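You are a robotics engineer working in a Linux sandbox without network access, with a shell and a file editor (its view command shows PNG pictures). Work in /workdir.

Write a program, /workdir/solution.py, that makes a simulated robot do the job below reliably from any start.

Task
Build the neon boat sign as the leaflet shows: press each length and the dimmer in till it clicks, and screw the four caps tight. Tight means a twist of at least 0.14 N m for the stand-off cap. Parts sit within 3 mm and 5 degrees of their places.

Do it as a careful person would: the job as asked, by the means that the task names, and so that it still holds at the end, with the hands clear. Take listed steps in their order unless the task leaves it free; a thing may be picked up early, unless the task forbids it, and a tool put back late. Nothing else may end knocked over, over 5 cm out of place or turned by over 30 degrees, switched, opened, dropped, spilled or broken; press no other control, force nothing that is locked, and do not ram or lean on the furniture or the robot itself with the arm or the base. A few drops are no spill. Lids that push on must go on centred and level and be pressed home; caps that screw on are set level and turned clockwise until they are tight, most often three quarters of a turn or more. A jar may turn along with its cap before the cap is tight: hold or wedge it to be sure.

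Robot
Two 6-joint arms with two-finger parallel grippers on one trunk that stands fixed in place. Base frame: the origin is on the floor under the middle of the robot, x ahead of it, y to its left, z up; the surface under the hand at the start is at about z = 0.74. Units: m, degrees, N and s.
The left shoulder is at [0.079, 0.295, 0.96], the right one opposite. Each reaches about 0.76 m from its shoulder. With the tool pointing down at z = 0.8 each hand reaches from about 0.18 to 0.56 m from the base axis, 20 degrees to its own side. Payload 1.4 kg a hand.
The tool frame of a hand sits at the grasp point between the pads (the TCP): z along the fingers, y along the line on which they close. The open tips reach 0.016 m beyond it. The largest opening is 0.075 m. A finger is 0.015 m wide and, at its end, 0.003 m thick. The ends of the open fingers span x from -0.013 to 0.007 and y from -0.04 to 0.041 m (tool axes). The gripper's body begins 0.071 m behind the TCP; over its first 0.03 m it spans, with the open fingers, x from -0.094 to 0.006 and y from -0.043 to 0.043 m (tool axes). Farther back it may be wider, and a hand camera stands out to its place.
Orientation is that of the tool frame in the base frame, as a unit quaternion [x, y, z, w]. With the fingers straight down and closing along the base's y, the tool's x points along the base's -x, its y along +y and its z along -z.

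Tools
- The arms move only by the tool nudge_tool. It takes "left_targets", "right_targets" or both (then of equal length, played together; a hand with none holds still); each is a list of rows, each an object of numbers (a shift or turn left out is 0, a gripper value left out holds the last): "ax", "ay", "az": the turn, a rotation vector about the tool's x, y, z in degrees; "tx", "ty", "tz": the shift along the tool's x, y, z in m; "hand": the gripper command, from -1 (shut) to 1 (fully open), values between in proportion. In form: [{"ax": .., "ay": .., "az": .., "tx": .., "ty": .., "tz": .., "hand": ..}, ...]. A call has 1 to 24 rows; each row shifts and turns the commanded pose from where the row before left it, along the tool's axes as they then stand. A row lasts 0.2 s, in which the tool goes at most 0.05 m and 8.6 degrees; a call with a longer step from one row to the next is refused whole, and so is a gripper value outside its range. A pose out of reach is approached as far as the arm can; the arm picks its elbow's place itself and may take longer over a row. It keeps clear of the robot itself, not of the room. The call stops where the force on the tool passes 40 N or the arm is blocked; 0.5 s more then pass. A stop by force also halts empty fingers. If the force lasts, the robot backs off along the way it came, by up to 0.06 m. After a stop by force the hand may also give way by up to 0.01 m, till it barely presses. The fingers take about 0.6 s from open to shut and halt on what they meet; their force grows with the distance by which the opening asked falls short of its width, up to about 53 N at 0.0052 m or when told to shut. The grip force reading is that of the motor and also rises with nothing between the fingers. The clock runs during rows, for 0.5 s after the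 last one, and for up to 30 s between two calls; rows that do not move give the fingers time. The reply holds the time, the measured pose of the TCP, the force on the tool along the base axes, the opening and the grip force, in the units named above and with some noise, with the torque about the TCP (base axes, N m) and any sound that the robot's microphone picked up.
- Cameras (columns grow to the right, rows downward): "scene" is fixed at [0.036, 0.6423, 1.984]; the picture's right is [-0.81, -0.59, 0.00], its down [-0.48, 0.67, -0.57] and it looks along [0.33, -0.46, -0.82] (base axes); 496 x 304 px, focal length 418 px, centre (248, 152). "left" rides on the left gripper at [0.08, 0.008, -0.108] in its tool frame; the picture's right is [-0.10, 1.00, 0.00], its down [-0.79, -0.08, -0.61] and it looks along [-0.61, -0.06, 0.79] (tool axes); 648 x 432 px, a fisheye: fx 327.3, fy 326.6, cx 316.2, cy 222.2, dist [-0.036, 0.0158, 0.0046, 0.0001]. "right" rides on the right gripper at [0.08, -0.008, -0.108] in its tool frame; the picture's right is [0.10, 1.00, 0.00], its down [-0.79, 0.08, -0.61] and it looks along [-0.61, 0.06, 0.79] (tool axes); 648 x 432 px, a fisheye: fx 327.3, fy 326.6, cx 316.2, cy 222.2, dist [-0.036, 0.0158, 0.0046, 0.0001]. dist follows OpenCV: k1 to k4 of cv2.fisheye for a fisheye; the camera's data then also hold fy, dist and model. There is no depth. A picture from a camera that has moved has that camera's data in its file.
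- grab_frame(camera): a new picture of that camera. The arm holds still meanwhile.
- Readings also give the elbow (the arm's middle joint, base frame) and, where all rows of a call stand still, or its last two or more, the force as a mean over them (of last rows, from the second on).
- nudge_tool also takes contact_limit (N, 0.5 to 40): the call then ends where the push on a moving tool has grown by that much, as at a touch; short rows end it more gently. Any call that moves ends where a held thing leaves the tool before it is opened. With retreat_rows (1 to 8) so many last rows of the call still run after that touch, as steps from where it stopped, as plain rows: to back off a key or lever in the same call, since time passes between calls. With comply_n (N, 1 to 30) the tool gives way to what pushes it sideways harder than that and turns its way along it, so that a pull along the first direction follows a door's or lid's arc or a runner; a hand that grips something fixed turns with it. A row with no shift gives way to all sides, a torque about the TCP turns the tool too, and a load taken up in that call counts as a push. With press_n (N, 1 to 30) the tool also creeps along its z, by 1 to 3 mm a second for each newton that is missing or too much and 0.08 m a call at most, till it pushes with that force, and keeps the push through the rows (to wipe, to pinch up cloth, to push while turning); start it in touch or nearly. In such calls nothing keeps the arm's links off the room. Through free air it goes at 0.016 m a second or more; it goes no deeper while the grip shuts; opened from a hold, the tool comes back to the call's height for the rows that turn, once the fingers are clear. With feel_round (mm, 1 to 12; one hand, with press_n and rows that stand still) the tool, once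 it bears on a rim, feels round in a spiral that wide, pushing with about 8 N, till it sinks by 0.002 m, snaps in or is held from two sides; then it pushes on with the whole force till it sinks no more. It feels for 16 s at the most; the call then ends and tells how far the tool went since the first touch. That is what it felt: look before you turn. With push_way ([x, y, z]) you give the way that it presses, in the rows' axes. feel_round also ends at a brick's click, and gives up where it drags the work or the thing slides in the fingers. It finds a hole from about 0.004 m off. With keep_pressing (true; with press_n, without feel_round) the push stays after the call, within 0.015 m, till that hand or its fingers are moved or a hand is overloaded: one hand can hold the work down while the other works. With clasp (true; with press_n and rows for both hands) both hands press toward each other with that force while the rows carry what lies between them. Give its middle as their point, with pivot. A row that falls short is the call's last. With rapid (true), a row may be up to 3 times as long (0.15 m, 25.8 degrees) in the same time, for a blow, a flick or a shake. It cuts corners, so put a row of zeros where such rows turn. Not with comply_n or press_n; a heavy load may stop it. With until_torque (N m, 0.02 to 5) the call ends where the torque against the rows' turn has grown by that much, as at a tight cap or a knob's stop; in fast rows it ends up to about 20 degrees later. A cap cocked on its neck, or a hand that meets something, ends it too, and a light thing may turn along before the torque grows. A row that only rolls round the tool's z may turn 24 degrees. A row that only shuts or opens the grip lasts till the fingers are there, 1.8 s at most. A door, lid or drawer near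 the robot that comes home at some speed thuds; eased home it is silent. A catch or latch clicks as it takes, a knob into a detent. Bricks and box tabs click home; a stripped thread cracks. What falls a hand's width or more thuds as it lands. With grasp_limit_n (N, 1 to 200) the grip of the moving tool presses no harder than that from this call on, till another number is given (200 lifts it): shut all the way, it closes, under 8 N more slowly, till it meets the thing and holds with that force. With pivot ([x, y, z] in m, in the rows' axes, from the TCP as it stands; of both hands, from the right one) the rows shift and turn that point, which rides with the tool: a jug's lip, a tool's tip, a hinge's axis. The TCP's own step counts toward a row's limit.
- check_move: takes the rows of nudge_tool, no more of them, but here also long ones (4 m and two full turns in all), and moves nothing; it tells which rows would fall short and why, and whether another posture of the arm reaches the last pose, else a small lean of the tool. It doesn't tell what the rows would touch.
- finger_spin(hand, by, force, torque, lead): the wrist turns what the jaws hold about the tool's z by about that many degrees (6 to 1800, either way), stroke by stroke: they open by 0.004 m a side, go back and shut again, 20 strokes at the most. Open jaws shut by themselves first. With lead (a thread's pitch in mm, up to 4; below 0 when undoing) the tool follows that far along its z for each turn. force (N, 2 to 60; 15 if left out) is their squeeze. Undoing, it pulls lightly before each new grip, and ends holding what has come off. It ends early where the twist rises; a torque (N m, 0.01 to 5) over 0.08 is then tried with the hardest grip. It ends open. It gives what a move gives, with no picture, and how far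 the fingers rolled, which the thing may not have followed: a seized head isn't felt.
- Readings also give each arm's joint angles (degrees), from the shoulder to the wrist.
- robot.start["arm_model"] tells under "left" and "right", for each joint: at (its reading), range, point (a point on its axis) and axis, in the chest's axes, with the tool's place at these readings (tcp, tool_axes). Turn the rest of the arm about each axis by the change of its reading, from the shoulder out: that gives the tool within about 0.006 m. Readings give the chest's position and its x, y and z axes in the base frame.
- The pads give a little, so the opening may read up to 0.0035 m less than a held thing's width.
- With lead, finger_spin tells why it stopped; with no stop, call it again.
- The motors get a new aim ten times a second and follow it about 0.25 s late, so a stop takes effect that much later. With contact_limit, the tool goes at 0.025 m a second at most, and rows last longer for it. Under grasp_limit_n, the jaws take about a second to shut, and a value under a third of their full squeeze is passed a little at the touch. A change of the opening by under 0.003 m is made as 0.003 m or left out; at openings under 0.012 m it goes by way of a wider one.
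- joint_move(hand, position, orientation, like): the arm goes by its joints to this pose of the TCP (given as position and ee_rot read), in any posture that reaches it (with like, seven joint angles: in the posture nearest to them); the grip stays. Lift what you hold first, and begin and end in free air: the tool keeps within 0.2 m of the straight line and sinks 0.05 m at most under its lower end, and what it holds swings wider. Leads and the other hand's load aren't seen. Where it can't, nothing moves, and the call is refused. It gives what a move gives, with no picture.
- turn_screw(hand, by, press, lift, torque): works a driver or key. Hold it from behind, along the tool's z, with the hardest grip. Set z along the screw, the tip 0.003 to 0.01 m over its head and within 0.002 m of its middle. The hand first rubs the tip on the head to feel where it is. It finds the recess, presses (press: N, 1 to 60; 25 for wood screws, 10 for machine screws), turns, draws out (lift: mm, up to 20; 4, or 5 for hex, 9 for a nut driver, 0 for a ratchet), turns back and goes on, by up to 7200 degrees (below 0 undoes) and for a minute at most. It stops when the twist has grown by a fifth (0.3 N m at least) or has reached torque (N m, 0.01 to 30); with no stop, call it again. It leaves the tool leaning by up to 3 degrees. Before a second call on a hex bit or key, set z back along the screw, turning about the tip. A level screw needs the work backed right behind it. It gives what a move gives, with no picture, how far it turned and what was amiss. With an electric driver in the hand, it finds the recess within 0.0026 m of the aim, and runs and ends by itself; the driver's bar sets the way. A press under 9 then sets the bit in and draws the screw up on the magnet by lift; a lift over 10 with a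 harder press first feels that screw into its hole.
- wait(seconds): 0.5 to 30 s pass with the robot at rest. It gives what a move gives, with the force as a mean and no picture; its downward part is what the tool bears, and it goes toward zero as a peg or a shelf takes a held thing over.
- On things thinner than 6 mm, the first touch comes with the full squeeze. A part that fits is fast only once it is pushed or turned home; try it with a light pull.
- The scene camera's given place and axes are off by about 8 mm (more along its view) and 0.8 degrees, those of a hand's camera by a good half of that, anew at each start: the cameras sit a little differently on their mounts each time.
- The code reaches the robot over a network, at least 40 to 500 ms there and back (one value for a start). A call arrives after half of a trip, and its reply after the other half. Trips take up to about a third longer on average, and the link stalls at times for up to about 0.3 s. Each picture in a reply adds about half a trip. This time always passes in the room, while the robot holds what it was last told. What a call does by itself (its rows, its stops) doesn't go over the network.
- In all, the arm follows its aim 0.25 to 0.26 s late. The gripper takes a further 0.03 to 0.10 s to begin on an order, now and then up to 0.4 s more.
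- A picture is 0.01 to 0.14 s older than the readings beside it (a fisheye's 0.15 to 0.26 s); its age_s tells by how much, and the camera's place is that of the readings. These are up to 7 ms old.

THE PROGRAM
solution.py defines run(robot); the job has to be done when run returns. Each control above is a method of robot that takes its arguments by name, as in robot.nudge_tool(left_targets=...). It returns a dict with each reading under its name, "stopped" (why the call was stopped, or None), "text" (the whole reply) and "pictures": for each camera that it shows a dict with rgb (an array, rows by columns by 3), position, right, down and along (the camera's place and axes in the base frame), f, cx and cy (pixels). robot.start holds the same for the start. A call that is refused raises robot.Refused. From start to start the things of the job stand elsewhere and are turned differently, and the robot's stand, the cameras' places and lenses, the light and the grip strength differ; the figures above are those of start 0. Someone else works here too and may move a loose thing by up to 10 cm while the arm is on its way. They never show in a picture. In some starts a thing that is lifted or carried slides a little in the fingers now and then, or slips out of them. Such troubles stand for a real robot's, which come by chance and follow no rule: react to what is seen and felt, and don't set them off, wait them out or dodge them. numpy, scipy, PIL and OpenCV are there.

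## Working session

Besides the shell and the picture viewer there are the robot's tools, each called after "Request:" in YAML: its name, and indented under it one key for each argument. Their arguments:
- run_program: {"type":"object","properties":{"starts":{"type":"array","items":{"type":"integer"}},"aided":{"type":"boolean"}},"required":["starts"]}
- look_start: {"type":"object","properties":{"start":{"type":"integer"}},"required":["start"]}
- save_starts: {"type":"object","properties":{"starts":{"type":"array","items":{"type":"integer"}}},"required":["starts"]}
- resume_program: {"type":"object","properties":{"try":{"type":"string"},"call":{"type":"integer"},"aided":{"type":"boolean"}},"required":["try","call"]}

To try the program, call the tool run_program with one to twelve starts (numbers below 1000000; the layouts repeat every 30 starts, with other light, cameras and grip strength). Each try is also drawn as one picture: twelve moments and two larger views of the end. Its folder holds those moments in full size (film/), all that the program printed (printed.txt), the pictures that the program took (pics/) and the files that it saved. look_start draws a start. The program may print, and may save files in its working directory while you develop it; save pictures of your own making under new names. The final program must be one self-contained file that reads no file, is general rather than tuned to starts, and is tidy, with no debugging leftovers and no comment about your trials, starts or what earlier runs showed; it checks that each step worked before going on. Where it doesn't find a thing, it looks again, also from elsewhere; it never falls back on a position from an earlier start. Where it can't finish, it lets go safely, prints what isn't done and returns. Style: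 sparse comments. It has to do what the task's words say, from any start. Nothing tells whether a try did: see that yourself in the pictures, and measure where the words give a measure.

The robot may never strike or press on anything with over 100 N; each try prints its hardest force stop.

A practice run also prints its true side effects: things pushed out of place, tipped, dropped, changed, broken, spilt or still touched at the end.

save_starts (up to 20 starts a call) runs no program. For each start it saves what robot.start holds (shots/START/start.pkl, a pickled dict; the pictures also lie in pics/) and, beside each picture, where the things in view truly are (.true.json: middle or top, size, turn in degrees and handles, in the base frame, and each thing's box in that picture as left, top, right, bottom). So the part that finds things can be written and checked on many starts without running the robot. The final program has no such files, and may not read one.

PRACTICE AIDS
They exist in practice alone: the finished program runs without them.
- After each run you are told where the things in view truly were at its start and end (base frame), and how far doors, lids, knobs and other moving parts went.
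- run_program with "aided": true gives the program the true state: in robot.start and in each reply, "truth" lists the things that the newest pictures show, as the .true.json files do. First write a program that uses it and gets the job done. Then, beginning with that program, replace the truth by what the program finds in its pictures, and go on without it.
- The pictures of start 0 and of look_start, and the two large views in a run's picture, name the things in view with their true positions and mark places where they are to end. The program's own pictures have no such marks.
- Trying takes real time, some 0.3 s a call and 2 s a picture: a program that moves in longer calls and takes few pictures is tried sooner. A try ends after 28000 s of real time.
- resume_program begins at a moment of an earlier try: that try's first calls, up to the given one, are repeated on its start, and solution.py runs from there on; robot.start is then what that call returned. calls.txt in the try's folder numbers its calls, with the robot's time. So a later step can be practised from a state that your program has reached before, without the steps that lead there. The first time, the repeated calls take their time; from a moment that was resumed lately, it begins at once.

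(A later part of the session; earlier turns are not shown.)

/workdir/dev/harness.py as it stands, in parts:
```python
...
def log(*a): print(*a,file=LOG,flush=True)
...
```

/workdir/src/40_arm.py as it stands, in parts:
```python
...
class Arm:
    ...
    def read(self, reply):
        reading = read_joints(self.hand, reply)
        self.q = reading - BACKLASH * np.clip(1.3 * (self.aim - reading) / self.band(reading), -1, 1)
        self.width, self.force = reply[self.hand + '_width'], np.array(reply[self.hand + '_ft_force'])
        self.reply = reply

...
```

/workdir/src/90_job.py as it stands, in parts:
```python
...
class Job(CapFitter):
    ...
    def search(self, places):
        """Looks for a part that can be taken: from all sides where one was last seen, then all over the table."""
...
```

```bash
cd /workdir && for s in 4 5 0; do echo "=== $s"; awk '/MOVE pennant .* seat/{p=1} p{print} /LIES/{if(p) exit}' runs/030_start$s/log.txt | grep -v "checkpoint" | cut -c1-200; done
```

```text
=== 4
MOVE pennant left cost 7.4 seat None from [0.38 0.43 0.74] to [-0.03  0.11] hold [-19.31   0.    17.8 ] tilt 47 t 121.1 call 68
  overlook slant 38 tilt 30 back 0.09 cost 1.7
  ways [1.2, 33.1, 70.1]
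  spot 28 pennant 33 1.00 sd 1.8 [-2.56 -0.37  0.74 -0.   -0.01 -0.22]
  close 29 0.88 [ 1.04  0.16 -2.62 -0.02 -0.04  0.16] open 0.033 z -1.9
  grip miss [-0.21 -0.08  0.59 -0.85  0.14  0.19]
  hold 30 w 10.5 7 1.00 1.00 doubt 3 1 [-0.2  -0.4  -0.46 -0.13 -1.08 -0.42]
  hold 31 w 10.4 7 0.88 1.00 doubt 22 2 [-0.2  -0.49 -0.56 -0.35 -1.16  0.57]
  board 31 150 0.77 [-0.16  3.2  -0.2   0.05 -0.05 -0.17] sd [0.34 0.15 0.24]
  BOARD SHIFTED
  hold 32 w 11.1 8 0.67 0.80 doubt 65 73 [-0.15  0.85 -0.81  0.16 -0.59  1.88]
  board 32 93 0.70 [ 0.2  -0.83  0.79  0.01 -0.1  -0.06] sd [0.55 0.19 0.27]
TROUBLE a pose is out of reach 
  hold 33 w 11.1 8 1.00 1.00 doubt 2 1 [-0.21 -0.29 -0.49 -0.07 -1.03 -0.46]
  put miss [-0.27 -0.76  3.34  1.35  0.89  1.25] F [-2.  -0.8  5.5]
MOVE pennant left cost 8.3 seat None from [0.63 0.34 0.74] to [-0.03  0.11] hold [ 6.69  0.   17.8 ] tilt 47 t 160.5 call 91
  overlook slant 45 tilt 22 back 0.09 cost 2.4
  ways [0.8, 64.9, 73.3]
  spot 34 pennant 33 1.00 sd 1.8 [-1.62  0.22  0.39  0.   -0.01  0.79]
  close 30 0.91 [ 0.32  0.04 -2.49 -0.01 -0.11 -0.2 ] open 0.033 z -2.1
  grip miss [-0.06 -0.43 -0.39 -0.2   0.37 -0.13]
  hold 36 w 10.5 15 0.94 0.80 doubt 19 32 [-0.06 -0.37  0.11 -0.27 -0.55  0.36]
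  hold 37 w 10.9 14 0.88 0.88 doubt 33 33 [-0.03 -0.38 -0.21 -0.13 -0.15  0.22]
  board 37 136 0.81 [ 0.2  -2.49 -1.53  0.04 -0.01 -0.06] sd [0.27 0.11 0.21]
  hold 38 w 11.1 14 0.88 0.93 doubt 36 37 [-0.29 -0.25 -0.04  0.17  0.    0.43]
  board 38 109 0.76 [-0.06 -0.55  1.66 -0.03 -0.03 -0.11] sd [0.36 0.15 0.25]
  hover miss [ 0.69 -0.12  3.29 -2.06  0.26 -1.15] worst 1.2
  hold 39 w 11.1 14 0.88 0.82 doubt 35 51 [-0.27 -0.25 -0.09  0.24 -0.03  0.62]
  board 39 97 0.78 [-0.57  0.18 -1.79  0.   -0.01  0.09] sd [0.37 0.16 0.23]
  off [-0.58 -0.62 -0.6  -1.63 -0.91 -1.27  4.84  3.52  4.18] F [-12.4   6.2   3.3] [([0.61, -0.026, 0.783], -92.0, 16)]
    push 23 cost 1.5 slant [ 0.05 -0.05] F [-3.   0.5  5.9] lead [-0.18  9.87  5.69 13.41  5.49 -1.5 ] moved [ 0.55  0.62 -5.92] w 11.1 []
  #112 nudge_tool: stopped in row 9 (left hand): the arm was blocked; the commanded pose is now the measured one
  PRESSED pennant False short 0.0
  hold 40 w 11.1 14 0.88 0.94 doubt 35 21 [-0.27 -0.25 -0.03  0.16  0.01  0.58]
  board 40 92 0.74 [-0.73 -3.13 -3.07 -0.75  0.31  0.08] sd [0.39 0.16 0.24]
  off [-0.78 -0.81 -0.79  2.22  2.86  2.54  7.29  6.08  6.68] F [-11.3   5.4   2.8] [([0.617, -0.028, 0.788], -92.0, 18)]
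  hold 41 w 11.1 13 0.81 0.78 doubt 43 37 [-0.02 -0.36 -0.14 -0.15 -0.1   0.35]
  board 41 111 0.76 [ 0.89  3.16  4.67  0.83 -0.25 -0.04] sd [0.35 0.15 0.24]
  hover miss [ 0.37 -0.46  0.2  -0.81  1.72  0.51] worst 1.3
  hold 42 w 11.1 7 0.78 0.95 doubt 32 27 [-0.02 -0.23 -0.14 -0.03 -0.09  0.51]
  board 42 95 0.78 [-0.69  0.19 -1.39 -0.11 -0.05 -0.01] sd [0.38 0.15 0.24]
  off [3.33 3.32 3.33 1.14 0.8  0.97 7.09 6.58 6.84] F [-5.1  1.6  3.1] [([0.612, -0.03, 0.785], -93.0, 18)]
    push 23 cost 1.6 slant [ 0.05 -0.05] F [-7.1  2.5  6. ] lead [-0.18  9.87  5.72 13.91  5.42 -1.68] moved [-2.37 -1.09 -2.02] w 11.1 []
  #123 nudge_tool: stopped in row 10 (left hand): the arm was blocked; the commanded pose is now the measured one
  PRESSED pennant False short 0.0
  hold 43 w 11.1 14 0.88 0.92 doubt 37 32 [-0.26 -0.28 -0.08  0.17 -0.02  0.53]
  board 43 96 0.77 [-1.01 -3.32 -2.13 -0.74  0.4   0.16] sd [0.36 0.15 0.21]
  off [ 2.7   2.69  2.7  -1.66 -2.34 -2.    5.57  5.54  5.55] F [-12.4   5.3   0.6] [([0.611, -0.03, 0.787], -94.0, 18)]
  end 215.9
  board 44 126 0.95 [-1.3  -3.35 -0.14  0.03  0.1   0.2 ] sd [0.14 0.3  0.27]
  LIES 44 pennant 29 0.88 [ 2.04  1.98  2.01 -1.35 -0.37 -0.86  2.63  4.54  3.59] [([0.612, -0.028, 0.78], -98.0, 13)]
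=== 5
MOVE pennant left cost 4.5 seat None from [0.4  0.5  0.74] to [-0.03  0.11] hold [-19.31   0.    17.8 ] tilt 47 t 121.3 call 67
  overlook slant 39 tilt 30 back 0.09 cost 1.8
  ways [1.1, 38.0, 66.0]
  spot 28 pennant 33 1.00 sd 1.9 [-0.87  0.33  0.26 -0.   -0.   -0.01]
  close 30 0.91 [ 0.39  0.21 -1.23 -0.05 -0.09  0.04] open 0.033 z -1.0
  grip miss [ 0.85  0.09  1.03 -0.1  -0.08  0.04]
  hold 30 w 10.4 7 1.00 1.00 doubt 2 3 [ 0.03 -0.02  0.4   0.   -1.12 -0.05]
  hold 31 w 10.4 6 0.67 1.00 doubt 50 2 [ 0.04  0.86 -0.52 -0.02  0.78  1.94]
  SLID [-4.69  0.17 -1.3   0.37  7.49 -0.46]
  board 31 100 0.60 [ 0.41 -0.5  -0.28  0.03 -0.03 -0.06] sd [0.29 0.12 0.2 ]
  hold 32 w 10.9 7 0.50 0.79 doubt 113 49 [-0.04 -0.23 -0.16  0.03  0.19  0.15]
  SLID [-0.   -1.79  0.15  0.09 -0.93 -0.31]
  board 32 64 0.71 [-0.32 -0.04 -0.18 -0.02 -0.09  0.11] sd [0.31 0.17 0.19]
  hover miss [-1.07  0.61 -2.96  0.24 -3.15 -1.91] worst 1.7
  hold 33 w 10.9 10 0.71 0.71 doubt 64 64 [0.   0.01 0.02 0.01 0.12 0.01]
  board 33 57 0.63 [-0.32 -0.28  0.02 -0.04  0.05 -0.12] sd [0.35 0.19 0.18]
  off [-0.06  0.02 -0.02  0.18 -1.16 -0.49  4.78  2.81  3.79] F [-2.2  3.4  4. ] [([0.414, -0.177, 0.783], 9.0, 6)]
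    push 23 cost 0.9 slant [0.05 0.  ] F [-1.4  3.3  6.4] lead [  0.4    9.33   5.28  10.13 -10.97   1.23] moved [-1.16 -0.48 -1.64] w 10.9 []
  #90 nudge_tool: stopped in row 10 (left hand): the arm was blocked; the commanded pose is now the measured one
  PRESSED pennant False short 0.8
  hold 34 w 10.9 0 0.00 0.00 doubt 224 224 [ 0.  0. -0.  0.  0. -0.]
  board 34 39 0.59 [ 0.25 -1.37 -1.02 -0.22 -0.14  0.07] sd [0.35 0.22 0.2 ]
  off [-0.22 -0.16 -0.19  1.17 -0.16  0.51  2.14  0.58  1.36] F [-1.9  2.3  0.6] [([0.414, -0.177, 0.782], 9.0, 10)]
  end 165.8
  board 35 232 0.99 [ 0.55 -0.1   0.06 -0.07  0.04  0.06] sd [0.18 0.13 0.35]
  LIES 35 pennant 33 1.00 [-3.93 -4.18 -4.05 -1.64  1.07 -0.28  4.84  1.68  3.26] [([0.414, -0.179, 0.78], 10.0, 14)]
=== 0
MOVE pennant left cost 6.1 seat None from [0.38 0.44 0.74] to [-0.03  0.11] hold [19.31 -0.   17.8 ] tilt 47 t 191.9 call 96
  overlook slant 40 tilt 30 back 0.09 cost 1.9
  ways [1.6, 50.1, 54.7]
  spot 37 pennant 33 1.00 sd 2.0 [ 1.78 -0.83  0.41  0.    0.01  0.03]
  close 29 0.88 [-0.91 -0.03 -2.21  0.04  0.1  -0.12] open 0.033 z -1.8
  grip miss [ 0.95  0.94  0.28 -0.08  0.16 -0.22]
  hold 39 w 10.5 7 0.70 1.00 doubt 46 3 [ 0.14 -0.36 -1.08  0.39 -1.05  2.82]
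  SLID [ 3.87  1.15 -1.77  2.28 -7.03  0.56]
  hold 40 w 10.5 17 0.94 1.00 doubt 22 9 [ 0.02 -0.59  0.02 -0.35 -0.09 -0.14]
  board 40 78 0.60 [-0.19  0.29 -1.28 -0.08  0.05  0.01] sd [0.71 0.23 0.25]
  hold 41 w 10.9 19 1.00 1.00 doubt 7 7 [ 0.03 -0.62 -0.03 -0.28  0.02  0.25]
  board 41 45 0.42 [-2.6  -0.19  0.47 -0.02  0.01 -0.19] sd [0.36 0.24 0.17]
TROUBLE the board is not where it was 
  search 44 [ 0.46 -0.02] [('pennant', array([ 0.47, -0.01,  0.77]))] [([0.469, -0.014, 0.774], 114.0, 90)]
  FOOT 45 eye [-11.13 118.42 134.84] [13.3, 14.2] False
  crease 0.49
  spot 45 pennant 30 0.91 sd 2.3 [-0.29 -1.06 -1.91 -0.7   0.76 -0.33]
MOVE pennant left cost 4.6 carry [0.42 0.41] from [ 0.47 -0.01  0.77] to [-0.03  0.11] hold [10.08 -0.   19.56] tilt 24 t 246.7 call 123
  overlook slant 35 tilt 8 back 0.09 cost 0.1
  UNSETTLED [ 0.1   0.24  0.14 -0.13 -0.18  1.67]
  ways [36.4, 3.0, 22.3]
  spot 46 pennant 33 1.00 sd 3.9 [ 4.24 -2.91  2.06 -2.19 -0.3  -3.37]
  close 66 1.00 [-2.61  0.02 -3.23 -0.47  2.04 -0.05] open 0.032 z 28.4
  grip miss [ 0.49 -0.17  0.49 -1.99 -0.52 -0.06]
  hold 48 w 13.7 9 1.00 1.00 doubt 7 1 [-0.76 -0.21  1.51  0.11  1.21  0.2 ]
  hold 49 w 13.7 9 1.00 1.00 doubt 4 0 [-0.84 -0.21  1.5   0.14  0.93  0.17]
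  put miss [ 2.48  0.91  1.07  0.74 -0.46 -0.11] F [-1.6  1.  10. ]
  FOOT 50 eye [ 34.61 117.   132.41] [8.5, 17.5] False
  crease 0.39
  spot 50 pennant 31 0.94 sd 1.5 [-2.07 -0.34 -1.4  -0.01  0.01 -0.25]
MOVE pennant left cost 0.9 roll None from [0.42 0.41 0.74] to [-0.03  0.11] hold [ 0.66 -0.54 29.96] tilt 25 t 287.4 call 141
  ROLLVAR 2 pennant left pitch -24 roll 8
  overlook slant 32 tilt 15 back 0.09 cost 0.4
  ways [68.6, 3.8, 5.6]
  spot 51 pennant 33 1.00 sd 1.4 [ 1.43 -0.73 -0.61  0.01 -0.02  0.32]
  close 33 1.00 [ 0.38  0.01 -0.08 -0.04 -0.05  0.09] open 0.013 z -0.7
  touch miss [ 0.98 -0.21 -0.85] F [-2.4 -2.4  6. ]
  drag miss [  1.27 -19.96   4.18] tip z 9.5 F [-3.1  1.  12.9]
  drag miss [  0.1  -17.41   4.91] tip z 10.0 F [-2.9  4.8 13.5]
  drag miss [ 7.27  6.26 -6.61] tip z -0.5 F [0.4 0.7 4.1]
  overlook slant 32 tilt 15 back 0.09 cost 0.4
  ways [0.7, 25.7, 62.1]
  spot 53 pennant 33 1.00 sd 1.4 [-2.73  0.39  0.44  0.    0.    0.15]
  ROLLED
MOVE pennant left cost 8.4 seat None from [0.42 0.39 0.74] to [-0.03  0.11] hold [-7.43 -0.   18.51] tilt 41 t 308.1 call 153
  overlook slant 41 tilt 22 back 0.09 cost 1.4
  ways [0.9, 70.9, 39.3]
  spot 54 pennant 33 1.00 sd 1.7 [ 1.23  0.23  0.36 -0.    0.   -0.2 ]
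  close 33 1.00 [ 0.24 -0.11 -1.42  0.03  0.1   0.09] open 0.033 z -1.1
  grip miss [ 0.01  0.35 -0.7  -0.43  0.28  0.62]
  hold 56 w 10.5 17 0.94 0.94 doubt 18 17 [ 0.23  0.4  -0.51  0.03  0.54  0.1 ]
  hold 57 w 10.9 16 0.89 0.81 doubt 36 73 [ 0.3   0.28 -0.67 -0.16  0.44  0.45]
  board 57 155 0.76 [ 0.33 -0.38 -0.61 -0.08 -0.01 -0.21] sd [0.27 0.12 0.23]
  hold 58 w 10.9 15 0.83 0.83 doubt 58 55 [ 0.32  0.2  -0.73 -0.36  0.41  1.23]
  board 58 113 0.72 [-0.38 -0.13  0.21 -0.13 -0.06  0.04] sd [0.35 0.14 0.27]
  hover miss [-0.66  0.72 -2.39 -1.43  2.94 -0.01] worst 2.1
  hold 59 w 10.9 15 0.83 0.91 doubt 46 46 [ 0.38  0.22 -0.71 -0.29  0.46  0.26]
  board 59 112 0.72 [ 1.25 -0.31 -0.48  0.14  0.08 -0.1 ] sd [0.35 0.14 0.26]
  off [ 1.12  1.15  1.13 -0.36  0.34 -0.01  6.6   7.66  7.13] F [-0.7  0.8  4.1] [([0.606, -0.028, 0.785], 89.0, 18)]
  hold 60 w 10.9 16 0.89 0.89 doubt 35 34 [ 0.28  0.19 -0.75 -0.24  0.47  0.48]
  board 60 128 0.72 [-1.25  1.1   0.71  0.08  0.05  0.19] sd [0.31 0.12 0.24]
  hover miss [ 0.09 -0.2   1.19 -0.74  1.26 -1.47] worst 1.4
  hold 61 w 10.9 16 0.89 0.89 doubt 44 40 [ 0.23  0.22 -0.74 -0.17  0.47  0.63]
  board 61 116 0.75 [ 1.82 -2.43 -0.61 -0.2  -0.06 -0.32] sd [0.36 0.14 0.26]
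  off [2.17 2.19 2.18 1.59 0.42 1.01 7.03 7.4  7.21] F [ 1.5 -0.3  3.5] [([0.607, -0.029, 0.785], 91.0, 17)]
  hold 62 w 10.9 16 0.89 0.89 doubt 35 34 [ 0.27  0.18 -0.78 -0.15  0.49  0.62]
  board 62 133 0.73 [-1.87  2.09  0.63  0.09 -0.09  0.19] sd [0.31 0.13 0.26]
  hover miss [ 1.13  0.45  1.   -2.37  1.84 -1.09] worst 1.6
  hold 63 w 10.9 16 0.89 0.89 doubt 36 36 [ 0.3   0.22 -0.74 -0.2   0.47  0.56]
  board 63 114 0.75 [ 1.28 -0.54  0.53  0.12 -0.01 -0.06] sd [0.37 0.15 0.27]
  off [-1.57 -1.54 -1.56  2.93  2.24  2.59  7.5   8.74  8.12] F [-1.8  1.   2.3] [([0.609, -0.025, 0.786], 91.0, 19)]
  hold 64 w 10.9 17 0.94 0.89 doubt 22 35 [ 0.31  0.2  -0.92 -0.27  0.11  0.63]
  board 64 158 0.77 [-1.33  0.34 -0.59 -0.07  0.14  0.13] sd [0.28 0.12 0.24]
  hover miss [ 0.76  1.33  0.01 -1.44  2.63 -0.76] worst 1.5
  hold 65 w 10.9 16 0.89 0.89 doubt 36 35 [ 0.25  0.21 -0.72 -0.19  0.45  0.58]
  board 65 106 0.71 [ 0.32 -0.89 -0.54 -0.11 -0.07 -0.16] sd [0.38 0.15 0.27]
  off [1.29 1.3  1.29 2.18 1.66 1.92 7.01 7.68 7.35] F [-6.1  3.2  3.6] [([0.608, -0.028, 0.786], 90.0, 19)]
  hold 66 w 10.9 16 0.89 0.89 doubt 37 34 [ 0.26  0.2  -0.7  -0.28  0.44  0.64]
  board 66 130 0.78 [ 0.19  0.56  0.72  0.11 -0.02  0.01] sd [0.35 0.14 0.28]
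  hover miss [ 1.77  0.    3.27 -2.85  2.63 -0.2 ] worst 1.4
  hold 67 w 10.9 16 0.89 0.78 doubt 37 94 [ 0.28  0.25 -0.69 -0.1   0.43  0.56]
  board 67 116 0.72 [ 0.89 -0.8  -0.47 -0.07 -0.03 -0.03] sd [0.37 0.16 0.27]
  off [-4.03 -3.98 -4.   -0.79 -0.78 -0.79  5.3   7.13  6.22] F [-1.4  0.1  2.3] [([0.606, -0.023, 0.784], 90.0, 19)]
    push 23 cost 1.7 slant [ 0.05 -0.05] F [-9.6  5.4  3. ] lead [-0.19 10.01  5.85 14.55  2.23 -2.82] moved [-0.47  1.02 -4.44] w 10.9 []
  #209 nudge_tool: stopped in row 9 (left hand): the arm was blocked; the commanded pose is now the measured one
  PRESSED pennant False short 0.0
  hold 68 w 10.9 8 0.50 1.00 doubt 130 12 [ 0.11  0.28  0.03 -0.25 -0.1   1.45]
  SLID [  6.16   0.18   1.84   0.81 -13.82   0.62]
  board 68 106 0.74 [-1.61 -1.17 -3.07 -0.05  0.15  0.14] sd [0.38 0.16 0.26]
  off [-9.99 -8.42 -9.2   0.58 -2.29 -0.86 -1.32  8.79  3.73] F [-14.    6.9   1.3] [([0.605, -0.023, 0.781], 93.0, 22)]
  hold 69 w 10.9 16 0.94 1.00 doubt 20 3 [ 0.08 -0.14 -0.    0.07 -0.25 -0.47]
  board 69 59 0.57 [-0.49  1.91  2.67  0.16 -0.15 -0.08] sd [1.2  0.26 0.32]
  hover miss [ 0.74 -0.02  0.71 -0.13 -0.43 -0.02] worst 1.3
  hold 70 w 10.9 24 0.92 1.00 doubt 28 15 [ 0.26  0.12  0.01  0.17 -0.43 -0.77]
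  board 70 48 0.47 [ 0.38 -0.2  -0.06 -0.06  0.02  0.02] sd [1.34 0.25 0.32]
  off [ 4.1   4.1   4.1  -1.69 -1.52 -1.6   2.91  3.09  3.  ] F [-3.5  1.7  3.5] [([0.605, -0.034, 0.783], 88.0, 17)]
    push 23 cost 2.1 slant [ 0.05 -0.05] F [-6.3  2.2  8.3] lead [-0.19  9.95  5.84 16.27  6.17 -3.05] moved [ 0.32  1.52 -1.41] w 10.9 []
  #222 nudge_tool: stopped in row 9 (left hand): the arm was blocked; the commanded pose is now the measured one
  PRESSED pennant False short 0.0
  hold 71 w 10.9 25 0.96 1.00 doubt 20 12 [ 0.26  0.13 -0.02  0.05 -0.41 -0.87]
  board 71 47 0.47 [-1.38 -0.8  -1.3  -0.02 -0.14  0.08] sd [1.51 0.28 0.38]
  off [ 4.86  4.87  4.86 -2.23 -1.71 -1.97  3.71  3.58  3.65] F [-11.8   4.2   2.5] [([0.604, -0.033, 0.784], 88.0, 18)]
  end 424.7
  UNSETTLED [-0.09  1.51 -2.85  0.86  0.13 -0.92]
  ADRIFT [-0.11  1.54 -2.89  0.82  0.12 -0.9 ]
  board 72 121 0.98 [ 2.8   1.85 -0.15  0.02 -0.04 -0.3 ] sd [0.27 0.2  0.26]
  LIES 72 pennant 31 0.94 [ 8.52  8.09  8.3   0.54 -1.87 -0.67  1.32  6.3   3.81] [([0.607, -0.032, 0.78], 84.0, 16)]
```

```bash
cd /workdir && cat > tmp/pu.py <<'E'
import glob,re
import numpy as np
for f in sorted(glob.glob('/workdir/runs/0[23][0-9]_*/log.txt')):
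    run=f.split('/')[3]
    if int(run[:3])<23: continue
    L=open(f).read().splitlines();cur=None;out=[]
    for i,l in enumerate(L):
        if l.startswith(('MOVE','TOP')): cur=l.split();tilt=re.search(r'tilt (\d+)',l).group(1);first=True
        if not cur or cur[1]!='pennant': continue
        m=re.match(r'    push (\d+) cost (\S+) .*lead \[(.*?)\].*w \S+ (.*)',l)
        if m:
            if first: out.append('| %s %s p%s'%(cur[0][0],cur[2][0],tilt));first=False
            out.append(m.group(1)+('*' if 'snap' in m.group(4) else ''))
        if 'stopped in row' in l:
            if first: out.append('| %s %s p%s'%(cur[0][0],cur[2][0],tilt));first=False
            out.append(('B' if 'blocked' in l else 'F')+re.search(r'row (\d+)',l).group(1)+('*' if 'snap' in l else ''))
    if out: print(run,' '.join(out))
E
python3 tmp/pu.py; grep -h "stopped in row" runs/0[23]*/log.txt | sed -E 's/.*hand\): //' | cut -c1-110 | sort | uniq -c
```

```text
026_start11 | M l p41 B3 B5 | T l p47 B5 | T l p47 B5
026_start17 | M l p41 B3 | T r p41 B3 | T r p41 B4 | T l p47 B4 | T l p47 B5 | T r p41 B3 | T l p52 B5
026_start20 | M l p24 B4
026_start5 | M l p47 B3 | M r p24 F2 | T l p33 B3
029_start0 | M l p47 23 B10 | M l p41 23 B9 | T r p41 23*
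029_start11 | M l p47 23 B9 | T l p47 23*
029_start13 | M r p47 23 B11 | T r p33 23 B8 | T l p41 23 B9 | T r p41 23 B9 | T l p41 23 B8
029_start17 | M l p41 23 B9 23 B8 | M r p41 23 B10 | T r p41 23*
029_start22 | M l p55 B7 B7
029_start4 | M l p47 23 B10 | T r p33 23 B9 | T l p41 23 B10 | T r p41 23 B10 | T l p41 23 B9 | T r p41 23 B9 | T l p52 B10
029_start7 | M l p47 23 B9 | T r p41 23 B9*
030_start0 | M l p41 23 B9 23 B9
030_start11 | M l p47 23 B10 | M l p47 23 B9 | M l p47 23 B9 | M r p47 23 B9 | T l p47 23*
030_start13 | M l p33 23 B9 | T r p33 23*
030_start17 | M l p47 23 B9 | T r p41 23 B10*
030_start4 | M l p47 23 B9 23 B10 | T r p41 F5
030_start5 | M l p47 23 B10
030_start7 | M l p47 23 B10 | T r p41 23 B9 | T l p47 23 B9 | T r p41 23 B9*
030_start9 | M r p24 23*
     40 the arm was blocked (hand on something outside); the commanded pose is now the measured one
      1 the arm was blocked (hand on something outside); the commanded pose is now the measured one F [ 0.6 -1.1  1.9]
      1 the arm was blocked (hand on something outside); the commanded pose is now the measured one F [ 1.6 -1.1  2. ]
      1 the arm was blocked (hand on something outside); the commanded pose is now the measured one F [-0.5 -0.4  2.5]
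      1 the arm was blocked (hand on something outside); the commanded pose is now the measured one F [-3.3  2.3  3.4]
      1 the arm was blocked (hand on something outside); the commanded pose is now the measured one F [-3.4  1.4  3.9]
      1 the arm was blocked (hand on something outside); the commanded pose is now the measured one F [-5.2  1.3  2.5]
      1 the arm was blocked (hand on something outside); the commanded pose is now the measured one F [-5.8  2.1  3.1]
      1 the arm was blocked (hand on something outside); the commanded pose is now the measured one F [-6.4  1.9  3.2]
     35 the arm was blocked; the commanded pose is now the measured one
      1 the arm was blocked; the commanded pose is now the measured one 
     12 the force on the tool passed its limit at 40 N (the readings are from after the stop); the commanded pose is n
      2 the held thing left the tool; the commanded pose is now the measured one
     73 the torque grew by the amount asked; the commanded pose is now the measured one
```

```bash
cd /workdir; wc -l src/*; cat src/40_arm.py
```

```text
   177 src/10_geom.py
   164 src/20_shapes.py
   459 src/30_vision.py
   298 src/40_arm.py
   180 src/50_bench.py
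   343 src/60_plan.py
   161 src/70_hands.py
   426 src/80_work.py
   113 src/85_caps.py
   169 src/90_job.py
  2490 total
# ---------------------------------------------------------------- the arms

# Joint offsets (degrees), then shift and turn of the arm's root and of its flange.
ERROR_MEAN = np.r_[np.zeros(8), -0.003, 0, -0.014, np.zeros(7)]
ERROR_SPREAD = np.r_[0.4, 0.6, 0.6, 2.5, 2, 0.7, np.array([9, 4, 3]) * MM, np.radians([0.2, 0.5, 0.5]),
                     np.array([8, 5, 7]) * MM, np.radians([0.7, 0.9, 4.5])]
SAG = np.array([0, 0.045, 0.022, 0.254, 0.607, 0])  # degrees per N m
BACKLASH = np.array([0.177, 0.097, 0.035, 0.057, 0.108, 0.066])
STIFFNESS = np.radians([80, 80, 80, 10, 10, 10])  # N m per degree
BIAS = np.array([0, -0.22, 0.05, -0.2, 0.04, 0])  # the middle of a joint's friction, degrees
JITTER = np.array([0.06, 0.14, 0.22, 0.13, 0.08, 0.1])  # how exactly a joint stops after a run
STICK = np.array([0.12, 0.17, 0.5, 0.15, 0.16, 0.1])  # and after a small step
LOW, HIGH = np.array([-100, -70, -68, -84, -78, -113]), np.array([100, 108, 74, 84, 78, 113])
ACROSS = 72  # how far an arm may swing in front of the trunk
SUBSETS, SHOULDER = grid(*[(0, 1)] * 6), np.eye(6)[1]
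MOST_LEAD = np.repeat((18, 25), 3)  # how far a joint's aim may be ahead of it in a push, degrees
UNHURRIED = (5, 7)  # degrees a row, for the shoulder and the elbow
LIGHT_PUSH, BODY_GAP = 7, 0.012
PUSHES = grid(*[np.linspace(-0.35, 0.35, 15)] * 2, (-1,))
TOLERANCE = np.array([0.0005, 0.0005, 0.0012])
LOOSE = np.diag(1 / np.r_[0.001, 0.001, 0.001, np.radians([2.5, 2.5, 2])])


def sag(hand, q):
    torque = weight_torque(hand, q)
    return SAG * torque + np.array([0, 0, 0, 0.16, 0, 0]) * np.tanh(torque / 0.1)


def true_tool(hand, errors, sagged):
    root = pose(None, arm_root(hand))
    return root @ twist(errors[6:12]) @ inv(root) @ forward(hand, sagged + errors[:6]) @ twist(errors[12:])


class Arm:
    """One arm: knows its true pose from its calibration, and steers its joints through their friction."""

    def __init__(self, robot, hand, sounds):
        self.robot, self.hand, self.sounds = robot, hand, sounds
        self.errors, self.mount, self.gain = ERROR_MEAN.copy(), MOUNT[hand], np.ones(3)
        self.aim, self.adrift = read_joints(hand, robot.start), True
        self.low, self.high, self.trails = LOW.copy(), HIGH.copy(), np.zeros((2, 6, 3)).tolist()
        (self.low if hand == 'left' else self.high)[0] = -SIDE[hand] * ACROSS
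        self.read(robot.start)

    def band(self, q):
        """How far a joint's reading trails its aim."""
        load = abs(weight_torque(self.hand, q))
        return np.array([0.35, 0.06, 1.1, 1.12, 1.03, 0.8]) + load * (0, 0.15, 0, 0, 0, 0)

    def hear(self, reply):
        self.sounds.extend((sound, self.tool[:3, 3]) for sound in re.findall(r'\b(snap|pop)\b', reply['text']))

    def read(self, reply):
        reading = read_joints(self.hand, reply)
        self.q = reading - BACKLASH * np.clip(1.3 * (self.aim - reading) / self.band(reading), -1, 1)
        self.width, self.force = reply[self.hand + '_width'], np.array(reply[self.hand + '_ft_force'])
        self.reply = reply

    def tool_at(self, q):
        return true_tool(self.hand, self.errors, q + sag(self.hand, q))

    @property
    def tool(self):
        return self.tool_at(self.q)

    def sagged_joints(self, tools):
        root = pose(None, arm_root(self.hand))
        nominal = (root @ inv(twist(self.errors[6:12])) @ inv(root)) @ tools @ inv(twist(self.errors[12:]))
        return inverse(self.hand, nominal) - self.errors[:6]

    def joints(self, tools):
        """Joint angles for true tool poses; NaN for those out of reach."""
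        sagged = self.sagged_joints(tools)
        q = sagged - sag(self.hand, sagged - sag(self.hand, sagged))
        q[~np.all((q > self.low) & (q < self.high), -1)] = np.nan
        return q

    def near(self, tool, offset):
        """The shifted pose, leaned so that the sticky elbow need not turn on the way between the two."""
        q = self.sagged_joints(tool)
        leans = Rotation.from_rotvec(np.outer(np.linspace(-0.06, 0.06, 41), turn(2, np.nan_to_num(q[0]))[:, 1]))
        tools = pose(leans.as_matrix() @ tool[:3, :3], tool[:3, 3] + offset)
        bend = abs(self.joints(tools)[:, 2] - self.joints(tool)[2])
        return shifted(tool, offset) if np.isnan(bend).all() else tools[np.nanargmin(bend)]

    def send(self, aims, opening=None, opening_row=0, **options):
        """Plays joint aims as rows. A call that is cut short raises Trouble."""
        if self.adrift:
            self.jump(self.aim)
        rows, last = [], self.aim
        for aim in aims:
            for count in range(int((abs(aim - last)[1:3] / UNHURRIED).max()) + 1, 200):
                poses = forward(self.hand, np.linspace(last, aim, count + 1))
                steps = untwist(inv(poses[:-1]) @ poses[1:])
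                if norm(steps[:, :3]).max() < 0.048 and norm(steps[:, 3:]).max() < np.radians(8.4):
                    break
            rows += [dict(zip(('tx', 'ty', 'tz', 'ax', 'ay', 'az'), map(float, (*s[:3], *np.degrees(s[3:]))))) for s in steps]
            last = aim
        for row, width in zip(rows[opening_row:], () if opening is None else np.atleast_1d(opening)):
            row['hand'] = float(np.clip(2 * width / WIDE_OPEN - 1, -1, 1))
        self.aim = last
        for first in range(0, len(rows), 24):
            try:
                reply = self.robot.nudge_tool(**{self.hand + '_targets': rows[first:first + 24]}, **options)
            except self.robot.Refused as refusal:
                reply = dict(self.reply, stopped=str(refusal), text='')
            self.hear(reply)
            if reply['stopped'] or 'out of reach' in reply['text']:
                self.aim, self.adrift = read_joints(self.hand, reply), True
                self.read(reply)
                raise Trouble(reply['stopped'] or 'a pose is out of reach')
        self.read(reply)

    def jump(self, q):
        """Moves by an absolute command, which also makes the aim known again."""
        tool, side = forward(self.hand, q), SIDE[self.hand]
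        like = [-side * q[0], q[1], 0, q[2] + 90, q[3], side * q[4] + 90, -side * q[5]]
        self.adrift = False
        try:
            reply = self.robot.joint_move(hand=self.hand, position=tool[:3, 3].tolist(), like=[float(a) for a in like],
                                          orientation=Rotation.from_matrix(tool[:3, :3]).as_quat().tolist())
        except self.robot.Refused:
            return
        self.aim = q
        self.hear(reply)
        self.read(reply)

    def lead(self, q, way):
        """The aim, less the angle, at which joints that turn this way come to rest."""
        back, forth = np.array([[np.median(seen[-25:]) for seen in side] for side in self.trails])
        return BIAS + way * (self.band(q) + BACKLASH) + (1 - way) / 2 * back + (1 + way) / 2 * forth

    def learn_friction(self, step):
        trail = self.aim - self.q - BIAS - np.sign(step) * (self.band(self.q) + BACKLASH)
        for j in np.flatnonzero((abs(step) > 1.2) & (abs(trail) < 0.8)):
            self.trails[int(step[j] > 0)][j].append(trail[j])

    def glide(self, path, opening=None, **options):
        """Follows joint poses, each joint led by its friction, and slows down at the end."""
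        if not len(path) or np.isnan(path).any():
            raise Trouble('a pose is out of reach')
        aims, last, lead = [], self.q, self.aim - self.q
        for q in path:
            lead = np.where(abs(q - last) > 0.3, self.lead(q, np.sign(q - last)), lead)
            aims.append(q + lead)
            last, step = q, q - last
        longest = max(abs(step).max(), 0.1)
        ending = [aims[-1] - step * rest / longest for rest in (5, 2, 0.6, 0, 0) if rest < longest]
        self.send(aims[:-1] + ending, opening, **options)
        if abs(self.q - last).max() > 1.5:
            log('  UNSETTLED',self.q-last) #dbg
            self.send([self.aim] * 3)
        self.learn_friction(step)
        self.adrift = abs(self.q - last).max() > 2.5
        if self.adrift: log('  ADRIFT',self.q-last) #dbg

    def miss(self, tool, q=None):
        now = self.tool_at(self.q if q is None else q)
        return np.r_[tool[:3, 3] - now[:3, 3], Rotation.from_matrix(tool[:3, :3] @ now[:3, :3].T).as_rotvec()]

    def step_to(self, tool, weights):
        """A joint move to a nearby pose, leaving still those joints whose jitter would do more harm than good."""
        def solve(parts, miss):
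            return np.linalg.solve(np.swapaxes(parts, -1, -2) @ parts + np.eye(6) * 0.01, (miss @ parts)[..., None])[..., 0]

        jac, miss = weights @ np.radians(jacobian(self.hand, self.q)), weights @ self.miss(tool)
        steps = solve(jac * SUBSETS[:, None], miss)
        jitter = np.where(abs(steps) > 1.2, JITTER, STICK) * SUBSETS * norm(jac.T)
        best = (norm(steps @ jac.T - miss) ** 2 + norm(jitter) ** 2).argmin()
        step = steps[best] + solve(jac * SUBSETS[best], weights @ self.miss(tool, self.q + steps[best]))
        return step * SUBSETS[best]

    def creep(self, step):
        """A short, slow move: takes up the slack in the joints that have to turn, then turns them together."""
        if not np.all((self.q + step > self.low - 2) & (self.q + step < self.high + 2)):
            raise Trouble('a pose is out of reach')
        way, middle = np.sign(step), self.lead(self.q, 0)
        start = self.q + np.where(way == 0, middle + 0.85 * (self.aim - self.q - middle), self.lead(self.q, way))
        start = np.where((way * (self.aim - start) > 0) & (abs(step) < 0.5), self.aim, start)
        aims = np.linspace(start, start + step, int(abs(step).max() / 1.2) + 2)
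        self.send([*aims[int(abs(start - self.aim).max() < 0.6):], aims[-1]])
        self.learn_friction(step)

    def ease(self, tool, weights=LOOSE):
        self.creep(self.step_to(tool, weights))

    def settle(self, tool, weights=LOOSE, within=1.8, tries=4):
        """Creeps up on a nearby pose, till the weighted miss is small enough."""
        for _ in range(tries):
            if abs(weights @ self.miss(tool)).max() < within or not self.step_to(tool, weights).any():
                break
            self.ease(tool, weights)

    def nod(self, q, depth):
        """The turn of the shoulder alone that lowers the tool so far: the one move that keeps to its line."""
        return SHOULDER * np.degrees(depth / -jacobian(self.hand, q)[2, 1])

    def raised(self, tool, height):
        q = self.joints(tool)
        if np.isnan(q).any():
            raise Trouble('a pose is out of reach')
        return self.tool_at(q - self.nod(q, height))

    def sink_to(self, tool, beyond):
        self.creep(self.nod(self.q, beyond - self.miss(tool)[2]))

    def aiming_weights(self, points):
        """Weighs a miss by what it does to these points, and hardly at all along the way that the shoulder lowers them."""
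        levers = np.asarray(points) - self.tool[:3, 3]
        shifts = [np.c_[np.eye(3), np.cross(np.eye(3), lever).T] / TOLERANCE[:, None] for lever in levers]
        weights = np.concatenate(shifts + [np.eye(6)[3:] / np.radians(2)])
        way = unit(weights @ jacobian(self.hand, self.q)[:, 1])
        return weights - 0.7 * np.outer(way, way @ weights)

    def pushes(self, q, point, force, slants=PUSHES):
        """The joints' leads for pushes of various slants, and costs for slant, for a strained wrist and for force not to be had."""
        leads, q = force * slants @ jacobian(self.hand, q, point)[..., :3, :] / STIFFNESS, q[..., None, :]
        free = np.minimum(np.where(leads > 0, self.high - q, q - self.low) + 4, MOST_LEAD)
        share = (free / abs(leads).clip(1e-9)).min(-1).clip(0, 1)
        room, left = off_body(self.hand, q), off_body(self.hand, q + leads * share[..., None])
        share *= np.where(left < np.minimum(room, BODY_GAP), (room - BODY_GAP).clip(0) / (room - left).clip(1e-9), 1)
        leads *= share[..., None]
        return leads, ((1 - share) * force / 3) ** 2 + (norm(slants[:, :2]) / 0.15) ** 2 + (abs(leads[..., 3:]).max(-1) / 12) ** 2

    def push(self, point, force):
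        """Bears down on what the hand touches, and eases off to a light push."""
        leads, cost = self.pushes(self.q, point, force)
        lead = leads[cost.argmin()]
        ramp = np.linspace(self.aim, self.q + lead, int(abs(lead).sum() / 7) + 3)[1:]
        q0=self.q #dbg
        self.send([*ramp, *[ramp[-1]] * 3, self.q + lead * LIGHT_PUSH / force])
        log('    push %.0f cost %.1f slant'%(force,cost.min()),PUSHES[cost.argmin(),:2],'F',self.force,'lead',lead,'moved',(self.tool-self.tool_at(q0))[:3,3]*1000,'w %.1f'%(self.width*1000),[s for s,_ in self.sounds]) #dbg

    def grip(self, opening, **options):
        """Moves the fingers; before they open, it takes the strain off the joints."""
        try:
            self.send([self.q + self.lead(self.q, 0)] * 2 if opening else [self.aim], opening, -1, **options)
        except Trouble:
            self.send([self.aim], opening, **options)

    def look(self):
        reply = self.robot.grab_frame(camera=self.hand)
        self.hear(reply)
        shot = reply['pictures'][self.hand]
        self.gain = table_gain(shot['rgb'], self.gain)
        picture = Picture(shot, self.gain, self.mount, self.width)
        picture.q, picture.hand = self.q, self.hand
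        picture.place(self.tool)
        return picture


class Calibration:
    """Finds the arms' errors and the board's place from pictures of the board."""

    def __init__(self, arms):
        self.arms, self.views, self.board = arms, [], flat_pose(0.45, 0, BOARD_Z, 90)

    def add(self, picture, fit):
        if not self.views:
            self.board = flat_pose(*fit.pose[:2, 3], BOARD_Z, yaw_of(fit.pose))
        floor = np.diag(np.r_[[0.0003] * 3, np.radians([0.07] * 3)] ** 2)
        weight = np.linalg.cholesky(np.linalg.inv(np.linalg.inv(fit.information + np.eye(6) * 10) + floor)).T
        self.views.append([picture.hand, picture.q + sag(picture.hand, picture.q), inv(fit.pose) @ picture.camera, weight])
        self.solve(3 if len(self.views) < 20 else 1)

    def move_board(self, seen):
        board = flat_pose(*seen[:2, 3], BOARD_Z, yaw_of(seen))
        for view in self.views:
            view[2] = inv(board) @ self.board @ view[2]
        self.board = board

    def solve(self, rounds):
        groups = {hand: [np.array(c) for c in zip(*(v[1:] for v in self.views if v[0] == hand))] for hand in self.arms}

        def misses(hand, errors, board):
            q, cameras, weights = groups[hand]
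            seen = cameras @ inv(self.arms[hand].mount)
            modelled = inv(flat_pose(*board[:2], BOARD_Z, board[2])) @ true_tool(hand, errors, q)
            spin = Rotation.from_matrix(modelled[:, :3, :3] @ np.swapaxes(seen[:, :3, :3], 1, 2)).as_rotvec()
            return (weights @ np.c_[modelled[:, :3, 3] - seen[:, :3, 3], spin][..., None])[..., 0]

        spread = np.r_[ERROR_SPREAD, ERROR_SPREAD, 0.1, 0.1, 20]
        for _ in range(rounds):
            x = np.concatenate([arm.errors for arm in self.arms.values()] + [self.board[:2, 3], [yaw_of(self.board)]])
            normal, gradient = np.eye(39), (x - np.r_[ERROR_MEAN, ERROR_MEAN, x[36:]]) / spread
            for number, hand in enumerate(self.arms):
                if not groups[hand]:
                    continue
                own = np.r_[18 * number:18 * number + 18, 36:39]
                values = np.array([misses(hand, v[:18], v[18:]) for v in x[own] + np.r_[[np.zeros(21)], np.diag(spread[own]) * 1e-4]])
                trust = np.repeat(1 / (1 + norm(values[0]) ** 2 / 100), 6)
                jac = (values[1:] - values[0]).reshape(21, -1) / 1e-4
                normal[np.ix_(own, own)] += (jac * trust) @ jac.T
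                gradient[own] += (jac * trust) @ values[0].ravel()
            x -= np.linalg.solve(normal, gradient) * spread
            for number, arm in enumerate(self.arms.values()):
                arm.errors = x[18 * number:18 * number + 18]
            self.board = flat_pose(*x[36:38], BOARD_Z, x[38])
```

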